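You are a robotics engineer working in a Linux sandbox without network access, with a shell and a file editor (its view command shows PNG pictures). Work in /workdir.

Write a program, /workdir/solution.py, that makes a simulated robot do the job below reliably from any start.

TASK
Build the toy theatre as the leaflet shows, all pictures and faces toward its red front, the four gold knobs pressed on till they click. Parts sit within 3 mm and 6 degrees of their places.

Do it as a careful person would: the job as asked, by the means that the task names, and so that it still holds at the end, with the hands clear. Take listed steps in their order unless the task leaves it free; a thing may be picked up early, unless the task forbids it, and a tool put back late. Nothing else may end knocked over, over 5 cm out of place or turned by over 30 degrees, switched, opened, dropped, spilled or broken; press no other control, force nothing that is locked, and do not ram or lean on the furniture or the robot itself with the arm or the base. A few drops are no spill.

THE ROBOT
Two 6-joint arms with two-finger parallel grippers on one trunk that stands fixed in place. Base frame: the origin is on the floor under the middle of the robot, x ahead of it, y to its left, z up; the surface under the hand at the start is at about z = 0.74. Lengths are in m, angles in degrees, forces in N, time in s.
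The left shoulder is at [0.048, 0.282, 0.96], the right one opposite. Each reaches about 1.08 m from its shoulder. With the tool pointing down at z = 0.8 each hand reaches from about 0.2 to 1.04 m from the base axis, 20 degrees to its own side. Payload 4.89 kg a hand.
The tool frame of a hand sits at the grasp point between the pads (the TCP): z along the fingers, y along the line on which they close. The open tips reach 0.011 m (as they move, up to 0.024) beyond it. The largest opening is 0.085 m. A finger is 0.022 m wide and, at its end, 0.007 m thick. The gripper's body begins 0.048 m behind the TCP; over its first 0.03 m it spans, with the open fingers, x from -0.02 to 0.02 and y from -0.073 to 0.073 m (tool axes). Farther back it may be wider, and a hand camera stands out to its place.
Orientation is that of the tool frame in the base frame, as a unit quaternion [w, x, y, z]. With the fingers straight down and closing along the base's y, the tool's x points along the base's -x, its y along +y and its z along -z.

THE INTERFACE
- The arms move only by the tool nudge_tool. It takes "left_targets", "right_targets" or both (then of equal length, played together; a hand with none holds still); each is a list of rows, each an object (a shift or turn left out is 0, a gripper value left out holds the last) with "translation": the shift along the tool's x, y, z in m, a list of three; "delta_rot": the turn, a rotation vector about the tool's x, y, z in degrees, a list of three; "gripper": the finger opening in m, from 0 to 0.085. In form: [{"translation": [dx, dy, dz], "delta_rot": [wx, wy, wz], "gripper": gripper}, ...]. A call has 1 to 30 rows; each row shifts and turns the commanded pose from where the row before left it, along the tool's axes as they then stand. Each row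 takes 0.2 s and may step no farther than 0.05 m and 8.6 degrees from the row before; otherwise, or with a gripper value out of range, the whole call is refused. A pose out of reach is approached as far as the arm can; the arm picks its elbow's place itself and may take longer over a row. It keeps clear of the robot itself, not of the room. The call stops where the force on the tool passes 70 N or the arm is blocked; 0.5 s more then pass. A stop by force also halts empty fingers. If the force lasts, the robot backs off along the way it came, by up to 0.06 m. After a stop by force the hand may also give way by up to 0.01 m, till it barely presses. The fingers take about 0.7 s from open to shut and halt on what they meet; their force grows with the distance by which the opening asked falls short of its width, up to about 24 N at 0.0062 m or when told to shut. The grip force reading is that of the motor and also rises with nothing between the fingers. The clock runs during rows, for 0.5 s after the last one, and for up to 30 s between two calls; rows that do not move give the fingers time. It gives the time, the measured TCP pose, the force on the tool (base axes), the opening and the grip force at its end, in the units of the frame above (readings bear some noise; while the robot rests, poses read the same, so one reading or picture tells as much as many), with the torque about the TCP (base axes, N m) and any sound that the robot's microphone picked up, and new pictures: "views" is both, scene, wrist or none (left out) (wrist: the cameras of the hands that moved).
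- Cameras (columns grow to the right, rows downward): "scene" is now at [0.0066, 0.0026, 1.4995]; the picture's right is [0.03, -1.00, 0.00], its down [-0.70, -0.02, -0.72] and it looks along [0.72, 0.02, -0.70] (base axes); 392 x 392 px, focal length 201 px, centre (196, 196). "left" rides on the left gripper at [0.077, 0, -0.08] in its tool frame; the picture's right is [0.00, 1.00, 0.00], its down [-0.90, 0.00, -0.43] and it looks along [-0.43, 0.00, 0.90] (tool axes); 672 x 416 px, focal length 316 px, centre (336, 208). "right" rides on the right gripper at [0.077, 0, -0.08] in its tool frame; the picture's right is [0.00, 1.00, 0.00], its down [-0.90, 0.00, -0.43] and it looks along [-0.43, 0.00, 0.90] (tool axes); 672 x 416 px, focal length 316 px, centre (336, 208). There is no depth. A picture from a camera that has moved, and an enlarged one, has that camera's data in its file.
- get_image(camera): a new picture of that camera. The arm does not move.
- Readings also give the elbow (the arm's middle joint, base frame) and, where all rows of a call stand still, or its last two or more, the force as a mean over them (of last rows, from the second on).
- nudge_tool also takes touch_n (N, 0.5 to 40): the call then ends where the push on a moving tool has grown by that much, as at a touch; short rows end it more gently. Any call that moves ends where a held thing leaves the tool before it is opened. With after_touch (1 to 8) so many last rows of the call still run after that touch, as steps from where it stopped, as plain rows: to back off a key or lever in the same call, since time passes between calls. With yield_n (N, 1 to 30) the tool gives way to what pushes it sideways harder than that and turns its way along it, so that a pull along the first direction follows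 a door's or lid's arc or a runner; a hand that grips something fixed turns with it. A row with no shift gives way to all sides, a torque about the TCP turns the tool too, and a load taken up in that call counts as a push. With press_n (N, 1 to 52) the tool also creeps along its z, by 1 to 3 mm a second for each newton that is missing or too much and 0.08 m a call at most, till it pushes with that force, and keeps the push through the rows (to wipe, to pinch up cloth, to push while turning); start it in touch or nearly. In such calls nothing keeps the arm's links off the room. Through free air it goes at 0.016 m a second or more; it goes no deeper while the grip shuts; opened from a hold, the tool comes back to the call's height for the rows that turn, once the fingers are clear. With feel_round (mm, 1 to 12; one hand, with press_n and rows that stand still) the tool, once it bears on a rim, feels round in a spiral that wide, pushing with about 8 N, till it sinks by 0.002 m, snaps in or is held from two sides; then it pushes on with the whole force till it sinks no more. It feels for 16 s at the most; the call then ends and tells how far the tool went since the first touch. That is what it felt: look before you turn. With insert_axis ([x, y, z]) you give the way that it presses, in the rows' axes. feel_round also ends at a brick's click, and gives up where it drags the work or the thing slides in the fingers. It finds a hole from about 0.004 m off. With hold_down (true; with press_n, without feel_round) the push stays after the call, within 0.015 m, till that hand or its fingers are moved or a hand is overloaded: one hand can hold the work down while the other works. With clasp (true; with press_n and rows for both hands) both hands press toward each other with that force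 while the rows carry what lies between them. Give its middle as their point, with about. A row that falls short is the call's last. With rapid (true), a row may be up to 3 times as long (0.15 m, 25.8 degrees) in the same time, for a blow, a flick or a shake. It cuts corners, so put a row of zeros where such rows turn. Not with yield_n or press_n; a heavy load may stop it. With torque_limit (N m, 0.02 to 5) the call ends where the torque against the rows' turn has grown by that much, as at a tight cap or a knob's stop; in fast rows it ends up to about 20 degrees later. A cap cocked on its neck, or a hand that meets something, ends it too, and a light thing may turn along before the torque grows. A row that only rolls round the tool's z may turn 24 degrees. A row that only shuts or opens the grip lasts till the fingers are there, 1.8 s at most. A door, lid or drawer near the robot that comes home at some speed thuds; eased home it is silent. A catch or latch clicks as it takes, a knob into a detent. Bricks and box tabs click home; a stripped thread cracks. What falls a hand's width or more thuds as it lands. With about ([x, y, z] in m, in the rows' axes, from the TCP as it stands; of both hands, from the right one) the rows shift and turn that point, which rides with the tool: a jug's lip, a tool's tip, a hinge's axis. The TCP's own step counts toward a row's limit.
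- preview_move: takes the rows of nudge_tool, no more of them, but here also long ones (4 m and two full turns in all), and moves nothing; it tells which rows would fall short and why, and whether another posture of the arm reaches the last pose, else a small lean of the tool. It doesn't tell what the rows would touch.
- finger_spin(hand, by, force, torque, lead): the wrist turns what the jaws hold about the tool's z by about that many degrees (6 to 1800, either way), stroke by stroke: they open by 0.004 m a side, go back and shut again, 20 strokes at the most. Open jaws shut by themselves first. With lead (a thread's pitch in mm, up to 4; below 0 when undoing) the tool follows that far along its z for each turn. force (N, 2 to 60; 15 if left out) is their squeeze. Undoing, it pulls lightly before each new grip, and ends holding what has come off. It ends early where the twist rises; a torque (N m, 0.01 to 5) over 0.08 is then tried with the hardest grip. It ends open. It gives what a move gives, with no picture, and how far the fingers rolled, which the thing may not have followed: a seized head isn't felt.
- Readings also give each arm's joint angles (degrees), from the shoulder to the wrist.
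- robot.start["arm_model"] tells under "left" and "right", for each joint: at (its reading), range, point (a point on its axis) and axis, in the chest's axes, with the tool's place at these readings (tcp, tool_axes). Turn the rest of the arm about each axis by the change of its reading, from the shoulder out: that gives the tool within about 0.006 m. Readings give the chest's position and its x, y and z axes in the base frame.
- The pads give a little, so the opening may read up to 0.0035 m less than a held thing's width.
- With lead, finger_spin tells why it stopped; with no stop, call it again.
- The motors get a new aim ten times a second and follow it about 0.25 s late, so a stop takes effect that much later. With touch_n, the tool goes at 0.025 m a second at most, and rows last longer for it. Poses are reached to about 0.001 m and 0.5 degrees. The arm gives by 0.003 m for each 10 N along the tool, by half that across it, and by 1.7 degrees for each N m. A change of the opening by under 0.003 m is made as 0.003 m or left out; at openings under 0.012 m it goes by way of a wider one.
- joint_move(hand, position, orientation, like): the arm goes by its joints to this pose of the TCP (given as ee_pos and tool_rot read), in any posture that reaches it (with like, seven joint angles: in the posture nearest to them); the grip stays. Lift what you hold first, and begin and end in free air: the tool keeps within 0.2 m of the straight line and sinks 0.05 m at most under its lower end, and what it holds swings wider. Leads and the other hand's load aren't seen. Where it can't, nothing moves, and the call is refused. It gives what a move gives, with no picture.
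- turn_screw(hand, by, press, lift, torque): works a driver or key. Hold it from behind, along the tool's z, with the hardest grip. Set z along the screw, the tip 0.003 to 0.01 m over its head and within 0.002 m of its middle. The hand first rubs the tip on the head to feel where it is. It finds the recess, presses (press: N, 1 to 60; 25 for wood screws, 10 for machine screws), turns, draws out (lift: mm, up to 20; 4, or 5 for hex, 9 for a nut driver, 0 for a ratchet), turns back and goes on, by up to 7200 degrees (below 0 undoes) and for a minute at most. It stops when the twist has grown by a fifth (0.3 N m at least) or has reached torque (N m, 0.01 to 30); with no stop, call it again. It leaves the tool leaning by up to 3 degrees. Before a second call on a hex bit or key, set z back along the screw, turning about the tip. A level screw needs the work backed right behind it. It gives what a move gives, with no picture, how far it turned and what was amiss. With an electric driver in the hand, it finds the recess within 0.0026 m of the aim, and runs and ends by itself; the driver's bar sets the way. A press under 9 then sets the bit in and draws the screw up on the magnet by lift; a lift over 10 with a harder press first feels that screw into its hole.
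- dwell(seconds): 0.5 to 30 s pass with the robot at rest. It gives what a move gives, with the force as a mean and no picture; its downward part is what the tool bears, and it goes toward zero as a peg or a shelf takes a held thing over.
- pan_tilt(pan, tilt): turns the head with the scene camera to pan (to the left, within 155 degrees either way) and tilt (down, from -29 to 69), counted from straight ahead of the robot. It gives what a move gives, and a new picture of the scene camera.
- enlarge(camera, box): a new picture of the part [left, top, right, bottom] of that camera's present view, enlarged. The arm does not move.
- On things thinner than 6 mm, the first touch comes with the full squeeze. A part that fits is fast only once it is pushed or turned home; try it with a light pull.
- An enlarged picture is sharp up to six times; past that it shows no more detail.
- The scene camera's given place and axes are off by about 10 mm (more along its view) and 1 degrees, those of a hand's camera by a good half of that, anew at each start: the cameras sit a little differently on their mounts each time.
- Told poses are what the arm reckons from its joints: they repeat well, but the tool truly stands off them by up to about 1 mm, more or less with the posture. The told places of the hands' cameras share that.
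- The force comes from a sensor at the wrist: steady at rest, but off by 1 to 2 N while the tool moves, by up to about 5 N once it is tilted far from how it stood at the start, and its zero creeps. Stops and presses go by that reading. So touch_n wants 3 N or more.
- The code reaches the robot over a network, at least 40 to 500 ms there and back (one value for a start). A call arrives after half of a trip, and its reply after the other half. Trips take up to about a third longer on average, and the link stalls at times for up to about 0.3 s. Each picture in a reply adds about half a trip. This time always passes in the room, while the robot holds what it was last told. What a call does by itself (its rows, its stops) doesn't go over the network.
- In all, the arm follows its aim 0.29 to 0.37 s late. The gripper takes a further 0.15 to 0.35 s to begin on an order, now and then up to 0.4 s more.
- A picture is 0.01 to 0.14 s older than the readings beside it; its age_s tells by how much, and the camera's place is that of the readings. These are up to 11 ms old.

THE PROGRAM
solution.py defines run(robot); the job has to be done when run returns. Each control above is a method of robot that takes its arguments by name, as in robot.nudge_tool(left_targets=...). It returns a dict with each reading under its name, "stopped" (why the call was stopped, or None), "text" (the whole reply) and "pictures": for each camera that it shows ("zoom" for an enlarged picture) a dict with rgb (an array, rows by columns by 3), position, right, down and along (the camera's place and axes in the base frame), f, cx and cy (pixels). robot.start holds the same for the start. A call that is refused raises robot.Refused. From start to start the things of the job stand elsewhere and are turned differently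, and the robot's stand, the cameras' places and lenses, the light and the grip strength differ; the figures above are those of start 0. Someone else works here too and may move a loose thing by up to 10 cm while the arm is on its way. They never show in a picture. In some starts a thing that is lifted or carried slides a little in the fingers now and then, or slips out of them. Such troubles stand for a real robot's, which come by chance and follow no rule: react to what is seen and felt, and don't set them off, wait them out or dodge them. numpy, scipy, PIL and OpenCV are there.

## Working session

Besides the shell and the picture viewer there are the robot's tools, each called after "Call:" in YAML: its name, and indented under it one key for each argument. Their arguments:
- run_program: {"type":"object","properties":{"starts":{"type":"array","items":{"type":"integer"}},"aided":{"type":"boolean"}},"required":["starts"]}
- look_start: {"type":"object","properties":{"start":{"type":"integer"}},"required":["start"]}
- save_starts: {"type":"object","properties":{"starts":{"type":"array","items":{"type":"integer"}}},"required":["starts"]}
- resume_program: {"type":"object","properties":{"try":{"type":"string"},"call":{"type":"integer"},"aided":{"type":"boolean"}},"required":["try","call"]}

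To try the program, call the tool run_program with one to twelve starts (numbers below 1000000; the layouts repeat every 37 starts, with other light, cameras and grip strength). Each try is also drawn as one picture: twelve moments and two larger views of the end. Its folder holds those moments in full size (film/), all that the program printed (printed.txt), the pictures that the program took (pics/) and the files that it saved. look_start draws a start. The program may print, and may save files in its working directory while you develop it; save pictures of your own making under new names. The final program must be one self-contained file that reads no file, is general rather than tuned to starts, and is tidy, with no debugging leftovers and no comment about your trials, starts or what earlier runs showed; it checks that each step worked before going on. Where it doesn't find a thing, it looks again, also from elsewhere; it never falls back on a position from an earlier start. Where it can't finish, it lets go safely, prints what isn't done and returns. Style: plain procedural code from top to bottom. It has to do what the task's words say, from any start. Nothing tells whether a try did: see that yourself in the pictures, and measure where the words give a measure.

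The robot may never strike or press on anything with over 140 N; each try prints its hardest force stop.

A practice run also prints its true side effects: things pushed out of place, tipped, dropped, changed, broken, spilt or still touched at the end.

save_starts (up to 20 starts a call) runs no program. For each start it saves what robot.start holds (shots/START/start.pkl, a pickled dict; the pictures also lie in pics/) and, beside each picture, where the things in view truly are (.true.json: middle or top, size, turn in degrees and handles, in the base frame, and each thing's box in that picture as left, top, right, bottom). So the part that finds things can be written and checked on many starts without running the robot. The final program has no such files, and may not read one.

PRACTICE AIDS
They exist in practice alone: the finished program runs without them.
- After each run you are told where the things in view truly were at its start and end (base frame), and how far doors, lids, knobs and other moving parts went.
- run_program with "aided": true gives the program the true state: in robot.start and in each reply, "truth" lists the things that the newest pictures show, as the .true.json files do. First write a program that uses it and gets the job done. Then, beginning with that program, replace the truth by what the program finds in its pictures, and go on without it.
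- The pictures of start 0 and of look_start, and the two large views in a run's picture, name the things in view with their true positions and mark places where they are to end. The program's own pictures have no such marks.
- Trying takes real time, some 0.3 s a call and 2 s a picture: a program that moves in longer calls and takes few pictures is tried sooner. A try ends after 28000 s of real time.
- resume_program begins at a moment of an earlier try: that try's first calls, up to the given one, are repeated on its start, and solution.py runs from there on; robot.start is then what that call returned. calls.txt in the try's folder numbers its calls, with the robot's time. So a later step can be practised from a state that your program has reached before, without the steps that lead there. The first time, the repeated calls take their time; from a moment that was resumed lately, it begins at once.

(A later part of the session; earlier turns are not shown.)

```bash
cd /workdir/src; cat c_vision.py
```

```text
# ---------------------------------------------------------------- pictures

HUES = np.repeat([RED, WOOD, GREEN, BLUE, PURPLE, PINK, RED], [8, 24, 58, 34, 26, 23, 7]).astype(np.uint8)
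TONES = np.array([[0.20, 0.20, 0.20], [0.75, -0.75, 0.0], [0.43, 0.43, -0.86]], np.float32)
PROBES = np.array([0, -1.5, 1.5, -4, 4, -9, 9])
DIRECTIONS = 8


def project(view, points):
    local = (points - view["camera"][:3, 3]) @ view["camera"][:3, :3]
    return local[..., :2] / np.maximum(local[..., 2:], 0.01) * view["f"] + view["centre"]


def rays_through(view, pixels):
    rays = np.concatenate([(pixels - view["centre"]) / view["f"], np.ones((len(pixels), 1))], 1)
    return rays / length(rays)[:, None] @ view["camera"][:3, :3].T


def in_frame(view, pixels, border=0):
    return ((pixels >= border) & (pixels <= np.array(view["image"].shape[1::-1]) - 1 - border)).all(-1)


def lookup(field, pixels, *layer):
    rows, columns = field.shape[:2]
    return field[(np.clip(pixels[..., 1] + 0.5, 0, rows - 1).astype(int),
                  np.clip(pixels[..., 0] + 0.5, 0, columns - 1).astype(int), *layer)]


def framing(hand, tool, target, size):
    """The view that a hand's camera would have, enlarged to that size (m) round the target; it has no picture."""
    state = hands[hand]
    view = {**state["view"], "camera": tool @ state["mount"] @ state["true"],
            "grippers": [(gripper(s["opening"]), tool if s is state else s["tool"]) for s in hands.values()]}
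    whole = np.array(view["image"].shape[1::-1])
    share = np.clip(size * view["f"] / length(target - view["camera"][:3, 3]) / whole[1], 1 / 6, 1)
    corner = np.clip(project(view, target) - whole * share / 2, 0, whole * (1 - share))
    return {**view, "f": view["f"] / share, "centre": (view["centre"] - corner) / share,
            "box": [*corner.astype(int).tolist(), *(corner + whole * share).astype(int).tolist()]}


def photo(hand, target=None, size=0.0):
    """A picture of a hand's camera; with a target, enlarged round it."""
    if target is None:
        return view_of(hand, link["robot"].get_image(camera=hand)["pictures"][hand])
    frame = framing(hand, hands[hand]["tool"], target, size)["box"]
    return view_of(hand, link["robot"].enlarge(camera=hand, box=frame)["pictures"]["zoom"])


def told_pose(picture):
    pose = shift(*picture["position"])
    pose[:3, :3] = Rotation.from_matrix(np.array([picture[k] for k in ("right", "down", "along")]).T).as_matrix()
    return pose


def view_of(hand, picture):
    """A picture with its camera, whose place is tied to the tool's so that both share their error."""
    told = told_pose(picture)
    told[:3, 3] = (hands[hand]["tool"] @ hands[hand]["mount"])[:3, 3]
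    return {"hand": hand, "told": told, "camera": told @ hands[hand]["true"], "f": picture["f"],
            "centre": np.array([picture["cx"], picture["cy"]]) - 0.5, "image": np.array(picture["rgb"]),
            "grippers": [(gripper(state["opening"]), state["tool"]) for state in hands.values()]}


def develop(view):
    """Adds colour labels, tones, and the strength of edges by direction to a picture."""
    if "labels" not in view:
        image = cv2.GaussianBlur(view["image"].astype(np.float32), (0, 0), 0.8) * hands[view["hand"]]["white"]
        hue, saturation, value = cv2.split(cv2.cvtColor(image, cv2.COLOR_RGB2HSV))
        view["labels"] = HUES[(hue / 2).astype(int) % 180]
        view["labels"][saturation < 0.27] = GREY
        view["labels"][value < 30] = DARK
        for form, pose in view["grippers"]:
            for corners in (carry(pose, piece["corners"]) for piece in form["solids"]):
                if carry(inverse(view["camera"]), corners)[:, 2].min() > 0.02:
                    cv2.fillConvexPoly(view["labels"], cv2.convexHull(project(view, corners).astype(np.int32)), DARK)
        view["tones"], view["light"] = image @ TONES.T, cv2.blur(value, (9, 9)) + 25
        dx, dy = (cv2.Sobel(view["tones"], -1, i, 1 - i) / view["light"][..., None] / 8 for i in (1, 0))
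        xx, xy, yy = (dx * dx).sum(2), (dx * dy).sum(2), (dy * dy).sum(2)
        layers = []
        for angle in np.arange(DIRECTIONS) * np.pi / DIRECTIONS:
            across = math.cos(2 * angle) * (xx - yy) + math.sin(2 * angle) * 2 * xy - 0.4 * (xx + yy)
            layers.append(cv2.dilate(np.minimum(np.sqrt(np.maximum(across, 0)) / 0.025, 1), np.ones((2, 2))))
        view["edges"] = np.dstack([cv2.GaussianBlur(layer, (0, 0), 1.0) for layer in layers]).astype(np.float16)
    return view


def cast(eye, rays, bodies):
    """Distance, colour and normal of what each ray meets first, and which of the bodies it is (-1: none)."""
    depth = (eye[2] - TABLE) / np.maximum(-rays[:, 2], 1e-3)
    colour, owner = np.full(len(rays), GREY), np.full(len(rays), -1)
    normal = np.tile([0.0, 0.0, 1.0], (len(rays), 1))
    for index, (form, pose) in enumerate(bodies):
        start, ways = (eye - pose[:3, 3]) @ pose[:3, :3], rays @ pose[:3, :3] + 1e-12
        for piece in [form, *form["solids"]]:
            offset = piece["middle"] - start
            near = np.flatnonzero(offset @ offset - (ways @ offset) ** 2 < piece["radius"] ** 2)
            if piece is form and not len(near):
                break
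            if piece is not form and len(near):
                slope = ways[near] @ piece["planes"][:, :3].T
                reach = -(piece["planes"] @ [*start, 1]) / slope
                entry = np.where(slope < 0, reach, -np.inf)
                first, face = entry.max(1), entry.argmax(1)
                hit = (first > 0) & (first < np.minimum(np.where(slope > 0, reach, np.inf).min(1), depth[near]))
                near, face = near[hit], face[hit]
                depth[near], colour[near], owner[near] = first[hit], piece["colours"][face], index
                normal[near] = piece["planes"][face, :3] @ pose[:3, :3].T
    return depth, colour, normal, owner


def bodies_but(view, name):
    return [(shape_of(n), pose_of(n)) for n in things if n != name] + view["grippers"]


def shows(view, points):
    """Which of the points lie open in a picture."""
    eye = view["camera"][:3, 3]
    far = length(points - eye)
    depth = cast(eye, (points - eye) / far[:, None], bodies_but(view, None))[0]
    return in_frame(view, project(view, points)) & (depth > far - 0.001)


def template(view, name, pose, most=260):
    """Points on the thing's edges that this picture should show, and the colours beside them."""
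    form, eye, lines = shape_of(name), view["camera"][:3, 3], []
    for piece in form["solids"]:
        facing = piece["planes"] @ [*carry(inverse(pose), eye), 1] > 0
        a, b, f, g = piece["edges"].T
        crease = (piece["planes"][f, :3] * piece["planes"][g, :3]).sum(1) < 0.5
        lines.append(piece["corners"][np.stack([a, b], 1)[(facing[f] != facing[g]) | (facing[f] & crease)]])
    lines = np.concatenate(lines)
    spans = length(lines[:, 1] - lines[:, 0])
    pitch = 2.0 * length(carry(pose, form["middle"]) - eye) / view["f"]
    along = np.arange(pitch / 2, spans.sum(), pitch)
    line = np.searchsorted(np.cumsum(spans), along)
    way = (lines[line, 1] - lines[line, 0]) / spans[line, None]
    points = lines[line, 1] - way * (np.cumsum(spans)[line] - along)[:, None]
    pixels = project(view, carry(pose, points))
    across = (project(view, carry(pose, points + way * 1e-4)) - pixels)[:, ::-1] * [1, -1]
    across /= length(across)[:, None] + 1e-12
    keep = np.unique((pixels / 2.5).round(), axis=0, return_index=True)[1]
    keep = keep[in_frame(view, pixels[keep], 4)]
    total, keep = len(keep), chance.permutation(keep)[:2 * most]
    points, pixels, across = points[keep], pixels[keep], across[keep]
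    probes = pixels[:, None] + across[:, None] * PROBES[:, None]
    bodies = [(form, pose), *bodies_but(view, name)]
    depth, colour, normal, owner = (part.reshape(len(keep), len(PROBES), *part.shape[1:]) for part in
                                    cast(eye, rays_through(view, probes.reshape(-1, 2)), bodies))
    distance = length(carry(pose, points) - eye)[:, None]
    hidden = ((owner > 0) & (depth < distance - 0.004)) | (owner >= len(bodies) - len(view["grippers"]))
    step = np.abs(depth[:, 1] - depth[:, 2]) > np.where(owner[:, 1] == owner[:, 2], 0.008, 0.003)
    step |= (normal[:, 1] * normal[:, 2]).sum(1) < 0.7
    weight = np.where(colour[:, 1] != colour[:, 2], 1.0, 0.4 * step)
    shown = np.flatnonzero((weight > 0) & (depth[:, 0] > distance[:, 0] - 0.0004) & ~hidden[:, :5].any(1))
    inner = np.where(owner[:, 1] == 0, colour[:, 1], colour[:, 2])[:, None]
    sign = np.where(owner == 0, (colour != DARK) * 1, -1 * (colour != inner)) * ~hidden * (PROBES != 0)
    size, shown = total * len(shown) / max(len(keep), 1), shown[:most]
    return {"view": view, "name": name, "points": points[shown], "across": across[shown], "weight": weight[shown],
            "colour": np.where(owner == 0, colour, inner)[shown], "sign": sign[shown], "size": size}


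def likeness(sheets, poses):
    """For each pose, how well edges and colours agree with the pictures, from about 0 to 1."""
    total, sizes = np.zeros(len(poses)), 0.0
    for sheet in sheets:
        if len(sheet["points"]) < 6:
            continue
        view, across, sign = develop(sheet["view"]), sheet["across"], sheet["sign"]
        pixels = project(view, sheet["points"] @ poses[:, :3, :3].transpose(0, 2, 1) + poses[:, None, :3, 3])
        direction = (np.arctan2(across[:, 1], across[:, 0]) * DIRECTIONS / np.pi).round().astype(int) % DIRECTIONS
        edges = lookup(view["edges"], pixels, direction) @ sheet["weight"] / sheet["weight"].sum()
        point, probe = (index[::3] for index in np.nonzero(sign))
        same = lookup(view["labels"], pixels[:, point] + across[point] * PROBES[probe, None]) == sheet["colour"][point, probe]
        sign = sign[point, probe]
        colours = same @ (sign / np.where(sign > 0, (sign > 0).sum(), (sign < 0).sum() + 10))
        total += math.sqrt(sheet["size"]) * (edges + colours) / 2
        sizes += math.sqrt(sheet["size"])
    return total / max(sizes, 5)


def twisted(twists):
    """Poses from shifts (mm) and rotation vectors (degrees)."""
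    poses = np.tile(np.eye(4), (len(twists), 1, 1))
    poses[:, :3, :3] = Rotation.from_rotvec(twists[:, 3:], degrees=True).as_matrix()
    poses[:, :3, 3] = twists[:, :3] / 1000
    return poses


def templates(views, name, pose, others):
    """Templates of a thing at a pose, and of others that move with it, all in its own axes."""
    sheets = [template(view, name, pose, 120) for view in views]
    for view, rider in itertools.product(views, others):
        relative = inverse(pose_of(name)) @ pose_of(rider)
        sheet = template(view, rider, pose @ relative, 60)
        sheets.append({**sheet, "points": carry(relative, sheet["points"])})
    return sheets


def seek(name, views, pose, spread, pivot=np.eye(4), others=()):
    """The likeliest pose near the given one and its likeness. The spread is about the pivot, in the thing's axes."""
    spread, centre = np.array(spread, float), np.zeros(6)
    width, sheets = spread, []
    for attempt, count in enumerate((900, 300, 200, 150, 150, 100, 100)):
        if attempt in (0, 3):
            sheets = templates(views, name, pose @ pivot @ twisted(centre[None])[0] @ inverse(pivot), others)
        twists = centre + width * chance.normal(size=(count, 6)) * (np.arange(count) > 0)[:, None]
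        poses = pose @ pivot @ twisted(twists) @ inverse(pivot)
        scores = likeness(sheets, poses)
        order = np.argsort(0.004 * ((twists / (spread + 1e-9)) ** 2).sum(1) - scores)
        centre, width = twists[order[0]], 0.5 * twists[order[:12]].std(0) + 0.25 * width
    return poses[order[0]], scores[order[0]]


def matches(view, name, pose, reach):
    """Where the picture shows the thing's edges, looked for within so many pixels."""
    sheet = template(view, name, pose)
    if len(sheet["points"]) < 6:
        return None
    pixels, steps = project(view, carry(pose, sheet["points"])), np.arange(-reach - 1.5, reach + 1.6, 0.5)
    along = sheet["across"][:, None, ::-1] * [1, -1]
    grid = (pixels[:, None] + sheet["across"][:, None] * steps[:, None])
    profile = sum(cv2.remap(develop(view)["tones"], (grid + k * along).astype(np.float32), None, cv2.INTER_LINEAR,
                            borderMode=cv2.BORDER_REPLICATE) for k in (-1.5, 0, 1.5)) / 3
    slope = length(profile[:, 4:] - profile[:, :-4]) / 2 / lookup(view["light"], pixels)[:, None]
    before, here, after, steps = slope[:, :-2], slope[:, 1:-1], slope[:, 2:], steps[3:-3]
    worth = np.minimum(here, 0.06) * ((here >= before) & (here >= after)) * np.exp(-(steps / reach) ** 2)
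    best = np.arange(len(worth)), worth.argmax(1)
    offset = steps[best[1]] + 0.25 * ((after - before) / np.maximum(2 * here - before - after, 1e-9))[best].clip(-1, 1)
    weight = sheet["weight"] * np.clip(here[best] / 0.025 - 0.2, 0, 1) * (worth[best] > 0)
    return {**sheet, "pixels": pixels + sheet["across"] * offset[:, None], "weight": weight}


def unknown(spread, names=(), views=(), pivot=np.eye(4)):
    """A small move, shared by things (about the first one's pivot) or by cameras (each in its own axes)."""
    return {"spread": np.array(spread, float), "names": names, "views": views, "pivot": pivot, "moved": np.zeros(6)}


def solve(found, unknowns, slack, rounds=4):
    """Moves things and cameras so that the edges fit; returns the standard errors of the unknowns."""
    spread = np.concatenate([u["spread"] for u in unknowns])
    scale = spread * np.tile([0.001] * 3 + [math.pi / 180] * 3, len(unknowns))
    for _ in range(rounds):
        normal = np.eye(len(spread))
        pull = -np.concatenate([u["moved"] for u in unknowns]) / (spread + 1e-12)
        for match in filter(None, found):
            view = match["view"]
            points = carry(pose_of(match["name"]), match["points"]) if match["name"] else match["points"]
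            miss = ((match["pixels"] - project(view, points)) * match["across"]).sum(1)
            slope = np.stack([((project(view, points + 1e-6 * e) - project(view, points)) * match["across"]).sum(1)
                              for e in np.eye(3)], 1) * 1e6
            rows = np.zeros((len(miss), len(unknowns), 6))
            for k, u in enumerate(unknowns):
                sign = (match["name"] in u["names"]) - any(view is v for v in u["views"])
                if sign:
                    frame = pose_of(u["names"][0]) @ u["pivot"] if sign > 0 else view["camera"]
                    local = slope @ frame[:3, :3]
                    rows[:, k] = sign * np.hstack([local, np.cross(carry(inverse(frame), points), local)])
            rows = rows.reshape(len(miss), -1) * scale
            weight = match["weight"] / (1 + (miss / slack) ** 2) ** 2 * 0.25
            normal += rows.T * weight @ rows
            pull += rows.T @ (weight * miss)
        for u, step in zip(unknowns, (np.linalg.solve(normal, pull) * spread).reshape(-1, 6)):
            u["moved"] += step
            if u["names"]:
                frame = pose_of(u["names"][0]) @ u["pivot"]
                for name in u["names"]:
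                    things[name]["pose"] = frame @ twisted(step[None])[0] @ inverse(frame) @ pose_of(name)
            for view in u["views"]:
                view["camera"] = view["camera"] @ twisted(step[None])[0]
    return (np.sqrt(np.diag(np.linalg.inv(normal))) * spread).reshape(-1, 6)


def adjust(views, names, unknowns, reaches=(6, 4, 3)):
    for reach in reaches:
        errors = solve([matches(view, name, pose_of(name), reach) for view in views for name in names],
                       unknowns, reach / 2)
    return errors


def seen(name, views):
    return likeness([template(view, name, pose_of(name)) for view in views], pose_of(name)[None])[0]


# ---------------------------------------------------------------- finding things on the table

CELL = 0.003
PLAN = np.stack(np.meshgrid(np.arange(0.2, 1.25, CELL), np.arange(-0.7, 0.7, CELL), indexing="ij"), -1)


def plan_view(views, height, colour, without=None):
    """For each cell of the table at that height: the share of the pictures that show the colour there."""
    points = np.concatenate([PLAN, np.full((*PLAN.shape[:2], 1), height)], -1)
    votes, looks = np.zeros(PLAN.shape[:2], np.float32), np.full(PLAN.shape[:2], 0.05, np.float32)
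    for view in views:
        pixels = project(view, points)
        label = lookup(develop(view)["labels"], pixels)
        weight = in_frame(view, pixels) * (label != DARK) * ((view["camera"][2, 3] - height) / length(points - view["camera"][:3, 3])) ** 2
        votes += weight * (label == colour)
        looks += weight
    return votes / looks


def candidates(name, views, rest, angles, count):
    """Poses at which the thing, resting so, fits the plan view best."""
    form, piece = shape_of(name), shape_of(name)["solids"][0]
    rest = shift(*-carry(rest, piece["middle"])[:2], TABLE - carry(rest, form["corners"])[:, 2].min()) @ rest
    steps = np.arange(-int(piece["radius"] / CELL) - 5, int(piece["radius"] / CELL) + 6) * CELL
    rays = np.stack([*np.meshgrid(steps, steps, indexing="ij"), np.full((len(steps),) * 2, -10.0)], -1).reshape(-1, 3)
    _, colour, _, owner = cast(np.array([0, 0, TABLE + 10]), rays / length(rays)[:, None], [({**form, "solids": [piece]}, rest)])
    inside = (owner == 0).reshape(len(steps), -1).astype(np.float32)
    ring = cv2.dilate(inside, np.ones((9, 9))) - inside
    height = 0.3 * TABLE + 0.7 * carry(rest, piece["corners"])[:, 2].max()
    plan = plan_view(views, height, np.bincount(colour[owner == 0]).argmax())
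    kernel, middle = inside / inside.sum() - 0.8 * ring / ring.sum(), (len(steps) - 1) / 2
    fits = np.stack([cv2.filter2D(plan, -1, cv2.warpAffine(
        kernel, cv2.getRotationMatrix2D((middle, middle), float(angle), 1), kernel.shape)) for angle in angles])
    best, poses = fits.max(0) * on_table(PLAN), []
    for known in set(things) - set(riders(name)):
        blot(best, carry(pose_of(known), shape_of(known)["corners"]), 0)
    for _ in range(count):
        cell = np.unravel_index(best.argmax(), best.shape)
        if best[cell] < 0.1:
            break
        poses.append(shift(*PLAN[cell]) @ turn(z=angles[fits[:, cell[0], cell[1]].argmax()]) @ rest)
        blot(best, carry(poses[-1], form["corners"]), 3)
        best[length(PLAN - PLAN[cell]) < 0.015] = 0
    return poses


def blot(plan, corners, border):
    """Clears the cells of a plan on which a thing with these corners rests."""
    foot = corners[corners[:, 2] < TABLE + 0.0045, :2]
    if len(foot):
        outline = cv2.convexHull(((foot - PLAN[0, 0]) / CELL)[:, ::-1].round().astype(np.int32))
        cv2.fillConvexPoly(plan, outline, 0)
        cv2.polylines(plan, [outline], True, 0, 2 * border + 1)


def on_table(places, margin=0.0):
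    across, deep = np.moveaxis((places - link["table"][:2, 3]) @ link["table"][:2, :2], -1, 0)
    return (across < -margin) & (across > margin - 1.12) & (deep > margin) & (deep < 0.7 - margin)


def find_table(views):
    """The table's front right corner, from the two longest straight edges in its plane."""
    def line_strength(frames, points):
        total, count = 0.0, 20.0
        for view in views:
            pixels = project(develop(view), points @ frames[:, :3, :3].transpose(0, 2, 1) + frames[:, None, :3, 3])
            run = np.gradient(pixels, axis=1)
            direction = (np.arctan2(run[..., 0], -run[..., 1]) * DIRECTIONS / np.pi).round().astype(int) % DIRECTIONS
            shown = in_frame(view, pixels, 3) & (lookup(view["labels"], pixels) != DARK)
            total, count = total + (lookup(view["edges"], pixels, direction) * shown).sum(1), count + shown.sum(1)
        return total / count

    grey = plan_view(views, TABLE, GREY)[:, np.abs(PLAN[0, :, 1]) < 0.45].mean(1)
    front = PLAN[np.argmax(np.convolve(grey, [1] * 10 + [-1] * 10, "same")[:200]), 0, 0]
    frames = np.array([shift(front + x, 0, TABLE) @ turn(z=a - 90) for x in np.arange(-0.03, 0.03, 0.002) for a in range(-12, 13)])
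    frame = frames[line_strength(frames, np.outer(np.linspace(-0.5, 0.5, 40), [1, 0, 0])).argmax()]
    frames = np.array([frame @ shift(x) for x in np.arange(0.4, 0.9, 0.002)])
    return frames[line_strength(frames, np.outer(np.linspace(0.02, 0.68, 40), [0, 1, 0])).argmax()]


def best_views(name, views, pose, count):
    sizes = [template(view, name, pose, 20)["size"] for view in views]
    return [views[k] for k in np.argsort(sizes)[::-1][:count] if sizes[k] > 8]


def overlap(name, pose):
    """How deep a thing at this pose would reach into others."""
    points = carry(pose, np.concatenate([shape_of(name)["cloud"], [shape_of(name)["solids"][0]["middle"]]]))
    return max([-gap(shape_of(n), pose_of(n), points) for n in things if n not in riders(name)], default=0)


def spot(name, views, angles=(0,), flips=(0,), count=4, rest=np.eye(4), spread=(3, 3, 0, 0, 0, 1.5), among=5):
    """Where on the table the pictures show such a thing: poses with their likeness, the best first."""
    found, pivot = [], shift(*shape_of(name)["solids"][0]["middle"]) @ inverse(rest)
    for pose in candidates(name, views, rest, angles, count):
        chosen = best_views(name, views, pose, among)
        found += [seek(name, chosen, pose @ pivot @ turn(z=flip) @ inverse(pivot), spread, pivot) for flip in flips]
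    found = sorted((f for f in found if overlap(name, f[0]) < 0.003), key=lambda f: -f[1])
    return [f for k, f in enumerate(found) if all(length(f[0][:2, 3] - g[0][:2, 3]) > 0.012 for g in found[:k])]


def finger_match(hand, views):
    """Where a camera's pictures show its shut fingers: their mirror line, and the ends of their black backs."""
    views = [view for view in views if view["hand"] == hand]
    bright = np.max([view["image"].mean(2) for view in views], 0).astype(np.float32)
    bright = cv2.GaussianBlur(np.minimum(bright, np.median(bright) * 0.7), (0, 0), 1)
    tool = views[0]["told"] @ inverse(hands[hand]["mount"])
    points = carry(tool, np.array([(0.008, 0, fingertip(0) - back) for back in (0.002, 0.0087, 0.014, 0.026)]))
    top, ends, middle, bottom = project(views[0], points)
    slope, first = cv2.Sobel(bright, -1, 1, 0), round(views[0]["centre"][0]) - 95
    columns, slants = np.meshgrid(first + np.arange(45, 145, 0.1), np.arange(-0.2, 0.2, 0.01))
    mirrors = {row: -np.convolve(*[slope[row, first:first + 190]] * 2) for row in range(round(top[1]), round(bottom[1]))}
    column = columns.flat[sum(np.interp(columns + slants * (row - middle[1]), first + np.arange(len(mirror)) / 2, mirror)
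                              for row, mirror in mirrors.items()).argmax()]
    fall = -cv2.Sobel(bright, -1, 0, 1)[:, round(column) + np.array([-28, -26, -24, 24, 26, 28])].sum(1)
    rows = round(ends[1]) + np.arange(-45, 45)
    rows = rows[fall[rows].argmax()] + np.arange(-2, 3)
    return {"view": views[0], "name": None, "points": points[[2, 1]], "across": np.eye(2), "weight": np.array([20000, 4000]),
            "pixels": np.array([(column, middle[1]), (ends[0], np.average(rows, weights=fall[rows] ** 2))])}


def calibrate(views):
    """Works out how each camera really sits on its hand, from pictures of the stage and of its own fingers."""
    for spread in ((9, 9, 5, 0.5, 0.5, 1.5), (3, 3, 2, 0.3, 0.3, 0.7)):
        stage, found = pose_of("stage"), []
        for view in views:
            if template(view, "stage", stage, 20)["size"] > 100:
                things["stage"]["pose"], score = seek("stage", [view], stage, spread)
                adjust([view], ["stage"], [unknown((6, 6, 6, 1.5, 1.5, 2), ["stage"])])
                if seen("stage", [view]) > 0.55:
                    found.append(matches(view, "stage", pose_of("stage"), 3))
        things["stage"]["pose"] = stage
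        for view in views:
            view["camera"] = view["told"] @ hands[view["hand"]]["true"]
        found += [finger_match(hand, views) for hand in hands]
        mounts = [unknown((10, 10, 10, 1, 1, 1), views=[v for v in views if v["hand"] == hand]) for hand in hands]
        for slack in (100, 5, 1.5):
            solve(found, [unknown((30, 30, 0, 0, 0, 5), ["stage"]), *mounts], slack)
        for hand, mount in zip(hands, mounts):
            hands[hand]["true"] = inverse(mount["views"][0]["told"]) @ mount["views"][0]["camera"]
```

```bash
cd /workdir/src; cat d_survey.py e_plan.py
```

```text
# ---------------------------------------------------------------- looking over the table

SEARCHES = {
    "stage": {"angles": range(0, 180, 4), "flips": (0, 180), "spread": (6, 6, 0, 0, 0, 2)},
    "leaflet": {"angles": range(-115, -64, 5), "spread": (8, 8, 0, 0, 0, 4), "count": 6},
    "left rack": {"angles": range(-180, 0, 4), "spread": (5, 5, 0, 0, 0, 2)},
    "right rack": {"angles": range(-180, 0, 4), "spread": (5, 5, 0, 0, 0, 2)},
    **{name: {"angles": range(0, 180, 3), "spread": (10, 3, 0, 0, 0, 1.5)} for name in ("gable", "back bar")},
    **{name: {"spread": (4, 4, 0, 0, 0, 0)} for name in PEGS},
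    **{f"knob {k}": {"spread": (3, 3, 0, 0, 0, 0), "count": 8} for k in (1, 2, 3, 4)},
}


def wake(robot):
    link.update(robot=robot, walls=[], heard="", part=None, tried=[], table=shift(0.2, -0.7, TABLE) @ turn(z=-90))
    note(robot.start)
    for hand, state in hands.items():
        state.update(true=np.eye(4), white=np.ones(3, np.float32), load=None)
        state["mount"] = inverse(state["tool"]) @ told_pose(robot.start["pictures"][hand])
        state["view"] = view_of(hand, robot.start["pictures"][hand])


def overview(wander=0.0):
    """Pictures of the whole table from above; both hands pass high over it side by side."""
    views = []
    for hand in hands:
        park(hand)
        fingers(hand, 0)
    for x, lean in ((0.42, 10), (0.60, 5), (0.78, 0)):
        for hand, state in hands.items():
            aside = wander * chance.uniform(-1, 1, 3)
            travel(hand, shift(x + aside[0], 0.22 * state["side"] + aside[1], 1.10) @ turn(y=lean)
                   @ turn(z=600 * aside[2]) @ DOWN)
            views.append(photo(hand))
    for hand in hands:
        park(hand)
    return views


def balance_white(views):
    for hand, state in hands.items():
        pixels = np.concatenate([v["image"][::4, ::4].reshape(-1, 3) for v in views if v["hand"] == hand]).astype(np.float32)
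        grey = pixels[(pixels.min(1) > 50) & (pixels.min(1) > 0.78 * pixels.max(1))]
        state["white"] = 1 / np.median(grey / grey.mean(1, keepdims=True), 0)


def find_standing(name, views):
    """Enters a thing that stands on the table, if the pictures show it well enough."""
    found = spot(name, views, **SEARCHES[name])
    if not found or found[0][1] < 0.62:
        return False
    if name in things:
        relocate(name, found[0][0])
    else:
        things[name] = {"pose": found[0][0]}
        for part, (x, y) in IN_RACK.get(name, {}).items():
            things[part] = {"pose": pose_of(name) @ mm(x, y, 6), "on": name}
    return True


def shown_colours(views, points, normal, bodies):
    """The colour labels at those of the points that the pictures show, weighted by how squarely they do."""
    votes = np.zeros(DARK + 1)
    for view in views:
        eye, pixels = view["camera"][:3, 3], project(view, points)
        rays = (points - eye) / length(points - eye)[:, None]
        shown = in_frame(view, pixels) & (cast(eye, rays, bodies + view["grippers"])[0] > length(points - eye) - 0.001)
        np.add.at(votes, lookup(develop(view)["labels"], pixels), shown * np.maximum(-rays @ normal - 0.1, 0))
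    return votes


def sort_bars(views):
    """Of the loose bars, the gable is the one whose arch shows bare wood."""
    loose = [name for name in ("gable", "back bar") if name in things and not things[name].get("seat")]
    rim = np.array([(x, 0, z) for x, z in arc(88, 42, 10, 35, 145, 24)]) / 1000
    woods = [shown_colours(views, carry(pose_of(name), rim), pose_of(name)[:3, 2], []) for name in loose]
    woods = [votes[WOOD] / (votes[WOOD] + votes[BLUE] + 1) for votes in woods]
    if len(loose) == 2 and woods[1] > woods[0]:
        things["gable"], things["back bar"] = things["back bar"], things["gable"]


def find_stars():
    """Looks at the gable from its sides until it is clear which is the blue one, its front."""
    sides, views = [pose_of("gable"), pose_of("gable") @ turn(z=180)], []
    face = np.array([(x, -2, z) for x in range(-60, 61, 6) for z in range(16, 38, 4)]) / 1000
    nearest_first = sorted(hands, key=lambda hand: length(shoulder(hand) - middle_of("gable")))
    for slant, hand, bearing in itertools.product((40, 25), nearest_first, (60, -60, 120, -120, 90, -90)):
        if go(hand, view_from(middle_of("gable"), 0.33, heading(sides[0]) + bearing, slant)):
            views.append(photo(hand))
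            bodies = [(shape_of(name), pose_of(name)) for name in things]
            votes = [shown_colours(views, carry(side, face), -side[:3, 1], bodies) for side in sides]
            blue = [vote[BLUE] - vote[WOOD] for vote in votes]
            if abs(blue[0] - blue[1]) > 18:
                things["gable"]["pose"] = sides[np.argmax(blue)]
                return
    raise RuntimeError("the gable's stars were not found")


def survey():
    """Finds the table and all things on it, and calibrates both cameras on the way."""
    views = overview()
    balance_white(views)
    for attempt in range(3):
        found = spot("stage", views, **SEARCHES["stage"], among=1)
        if found and found[0][1] > 0.55:
            break
        views += overview(0.04)
    else:
        raise RuntimeError("the stage was not found")
    things["stage"] = {"pose": found[0][0]}
    calibrate(views)
    link["table"] = find_table(views)
    things["other work"] = {"pose": link["table"]}
    link["walls"] = [inverse(link["table"])[axis] * -1 + [0, 0, 0, far] for axis, far in ((0, 0.02), (1, 0.72))]
    if not find_standing("leaflet", views):
        things["leaflet"] = {"pose": shift(pose_of("stage")[0, 3] + 0.1, pose_of("stage")[1, 3], TABLE) @ turn(z=-90)}
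    for hand, state in hands.items():
        for bearing, slant in ((-30, 35), (60, 15), (-30, 5), (-120, 15)):
            if go(hand, drawn_in(hand, view_from(middle_of("stage"), 0.33, bearing * state["side"], slant))):
                views.append(photo(hand))
        park(hand)
    calibrate(views)
    link["views"] = views
    find_standing("leaflet", views)
    for attempt in range(3):
        missing = [name for name in SEARCHES if name not in things and not find_standing(name, views)]
        if not missing or attempt == 2:
            break
        views = overview(0.04)
    sort_bars(link["views"])
# ---------------------------------------------------------------- where parts go and how they are held

def seat(kind, x, y, z, depth, on=()):
    return {"kind": kind, "pose": mm(x, y, z), "depth": depth / 1000, "on": on}


FOOT, POST_FOOT = STAGE_TOP - SOCKET, 6
SEATS = {
    **{name: seat(name, x, y, STAGE_TOP, PEG) for name, (x, y) in PEGS.items()},
    **{name: seat("curtain" if "curtain" in name else name, *SLOTS[name][:2], FOOT, SOCKET)
       for name in ("hill", "toadstool", "apple tree", "fir", "left curtain", "right curtain", "backdrop")},
    **{place + " post": seat("post", x, y, POST_FOOT, STAGE_TOP - POST_FOOT) for place, (x, y) in HOLES.items()},
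    "back bar": seat("back bar", 0, 65, POST_FOOT + 145, 18, ("back left post", "back right post")),
    "gable": seat("gable", 0, -65, POST_FOOT + 145, 18, ("front left post", "front right post")),
    **{place + " knob": seat("knob", x, y, POST_FOOT + 155, 8, (place + " post",)) for place, (x, y) in HOLES.items()},
}
ROUND = (*PEGS, "post", "knob")
EITHER_WAY = ("back bar",)
STANDS = (*PEGS, "knob", "gable", "back bar")
LEANS = (0, 12, -12, 18, -18, 24, -24, 30, -30, 36, -36, 45, -45, 55, -55)
ALL_ROUND, BY_FACES, BY_EDGES = range(0, 360, 15), (0, 180), (90, 270)


def grips(spins, width, deep, *points, cost=0.0, most=55):
    """Ways to hold a thing: the width between the pads, how far the tips reach past the grip points, the points."""
    return [{"spins": spins, "width": width, "deep": deep, "point": point, "cost": cost + 0.08 * (rank > 0), "most": most}
            for rank, point in enumerate(points)]


GRIPS = {
    **{name: grips(ALL_ROUND, 24, 9, (0, 0, 11)) + grips(ALL_ROUND, 20.5, 6, (0, 0, 41), cost=0.5) for name in PEGS},
    "knob": grips(ALL_ROUND, 18, 4, (0, 0, 8)),
    "post": grips(ALL_ROUND, 14, 15, (0, 0, 128), (0, 0, 138)),
    "toadstool": grips(BY_FACES, 4, 13, (0, 0, 42)),
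    "hill": grips(BY_FACES, 4, 13, (0, 0, 41), (-35, 0, 39), (35, 0, 39)),
    "fir": grips(BY_FACES, 4, 15, (0, 0, 84)),
    "apple tree": grips(BY_FACES, 4, 15, (0, 0, 92)),
    "curtain": grips(BY_FACES, 4, 15, (0, 0, 117)) + grips(BY_EDGES, 40, 15, (0, 0, 117), cost=0.5),
    "backdrop": grips(BY_FACES, 4, 15, (0, 0, 108), (-30, 0, 108), (30, 0, 108)),
    "back bar": grips(BY_FACES, 22, 5, (0, 0, 6), (-25, 0, 6), (25, 0, 6)),
    "gable": grips(BY_FACES, 4, 15, (0, 0, 35), (-20, 0, 35), (20, 0, 35)),
    "stage": grips(ALL_ROUND, 5, 3, (*PEGS["wizard"], STAGE_TOP + 7), most=12),
}


def sitter(label):
    return next((name for name in things if things[name].get("seat") == label), None)


def seat_pose(label):
    """Where a part belongs: on the stage as it stands, and over the pins that it goes on."""
    pose = pose_of("stage") @ SEATS[label]["pose"]
    pins = np.array([carry(pose_of(sitter(post)), np.array([0, 0, 0.16])) for post in SEATS[label]["on"] if sitter(post)])
    if len(pins) and len(pins) == len(SEATS[label]["on"]):
        pose[:2, 3] = pins.mean(0)[:2]
    if len(pins) == 2:
        pose[:3, :3] = turn(z=math.degrees(math.atan2(*(pins[1] - pins[0])[1::-1])))[:3, :3]
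    return pose


def alike(kind, pose):
    """The poses in which a part does as well as in this one."""
    return [pose @ turn(z=spin) for spin in (ALL_ROUND if kind in ROUND else BY_FACES if kind in EITHER_WAY else (0,))]


def upright(pose):
    return shift(*pose[:3, 3]) @ turn(z=heading(pose))


def in_rack(name):
    return things[name].get("on") in IN_RACK


def pick_pose(name, width):
    """A flat has play in its rack; it is taken leaning toward the robot, which saves reach."""
    return upright(pose_of(name)) @ turn(x=2.2) if in_rack(name) and width == 4 else pose_of(name)


def openings(width):
    """To take a thing and to let it go."""
    return (38 if width == 4 else width + 18) / 1000, max(width + 9, 14) / 1000


def spare_reach(hand, tool, rise_by=0.05):
    return min(posture(hand, tool)[0], posture(hand, above(tool, rise_by))[0])


def ease(hand, tool, opening, rise_by, around):
    """How freely the hand can come down to this pose from so far above: 1 at best, below 0 not at all."""
    spare = spare_reach(hand, tool, rise_by)
    if spare < 0.005 or abs(posture(hand, tool)[1]) > 265 or lowest(tool, opening) < TABLE + 0.0005:
        return -1.0
    near = {**around, "points": around["points"][around["points"][:, 2] > lowest(tool, opening) - 0.001]}
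    room = clearance(hand, tool, opening, near, floor=TABLE - 0.02)
    if room > 0.002:
        room = min(room, clearance(hand, above(tool, rise_by), opening, around))
    return min(room / 0.014, 1) - 0.3 * max(0, 1 - spare / 0.03) if room > 0.002 else -1.0


def grasps(kind, pose_for, most=55):
    """Tool poses at a thing, with their cost: the closing line level, the tips clear of what it rests on."""
    for grip, lean in itertools.product(GRIPS[kind], LEANS):
        width, pose, tools = grip["width"] / 1000, pose_for(grip["width"]), []
        floor = carry(pose, SHAPES[kind]["corners"])[:, 2].min() + 0.002
        for spin in grip["spins"] if abs(lean) <= min(most, grip["most"]) else ():
            tool = pose @ mm(*grip["point"]) @ turn(z=spin) @ turn(y=lean) @ DOWN
            tool = tool @ shift(z=grip["deep"] / 1000 - fingertip(width))
            if abs(tool[2, 1]) < 0.1 and tool[2, 2] < -0.5:
                tools.append(shift(z=max(0, floor - lowest(tool, width))) @ tool)
        if tools:
            yield {"tools": tools, "width": grip["width"], "pose": pose,
                   "cost": grip["cost"] + 0.25 * (lean / 45) ** 2 + 0.25 * (tilt(tools[0] @ DOWN) / 45) ** 2}


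def tried(hand, tool):
    """What it counts against a grasp that much the same one has been used before."""
    return 0.3 * sum(earlier == hand and np.abs(pose - tool)[:3, :3].max() < 0.15 and length((pose - tool)[:3, 3]) < 0.012
                     for earlier, pose in link["tried"])


def rise_over(name, tool):
    return max(top_of(name) + 0.025, TRAVEL_FLOOR) - lowest(tool, 0.02)


def plan_carry(name, goals, along=()):
    """The best hand and grasp to take a thing to one of the goal poses; other things may go along with it."""
    best = {"worth": -0.9}
    here, there = ({hand: obstacles(hand, [name, *left_out], True) for hand in hands}
                   for left_out in ((), along))
    for grasp in sorted(grasps(kind_of(name), lambda width: pick_pose(name, width)), key=lambda g: g["cost"]):
        wide, narrow = openings(grasp["width"])
        for hand in hands:
            if 1 - grasp["cost"] <= best["worth"]:
                return best
            picks = [(ease(hand, tool, wide, rise_over(name, tool), here[hand])
                      - 0.0003 * abs(posture(hand, tool)[1]) - tried(hand, tool), k) for k, tool in enumerate(grasp["tools"])]
            for worth, k in sorted(picks, reverse=True)[:1 if kind_of(name) in ROUND else 4]:
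                hold = inverse(grasp["tools"][k]) @ grasp["pose"]
                for goal in goals if worth > -0.5 else ():
                    tool = goal @ inverse(hold)
                    end = ease(hand, tool, narrow, 0.05, there[hand])
                    total = min(worth, end - 0.0003 * abs(posture(hand, tool)[1])) + 0.1 * (worth + end - 2) - grasp["cost"]
                    if end > -0.5 and total > best["worth"]:
                        best = {"worth": total, "hand": hand, "name": name, "hold": hold, "reach": inverse(hold),
                                "goal": goal, "width": grasp["width"], "wide": wide, "firm": True}
    return best


def free_parts(label):
    free = [name for name in things if kind_of(name) == SEATS[label]["kind"] and not things[name].get("seat")]
    if not free:
        raise RuntimeError(f"the part for the {label} was not found")
    return free


def plan_seat(label):
    """The best plan for any free part of the kind that goes there; without one, it names no hand."""
    kind = SEATS[label]["kind"]
    free = free_parts(label)
    plans = [{"name": name, **plan_carry(name, alike(kind, seat_pose(label)))} for name in free]
    worths = [plan["worth"] for plan in plans]
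    if label == "left curtain" and len(free) == 2:
        worths = [min(worth, plan_carry(name, [seat_pose("right curtain")])["worth"]) + 0.1 * worth
                  for worth, name in zip(worths, free[::-1])]
    return plans[np.argmax(worths)]
```

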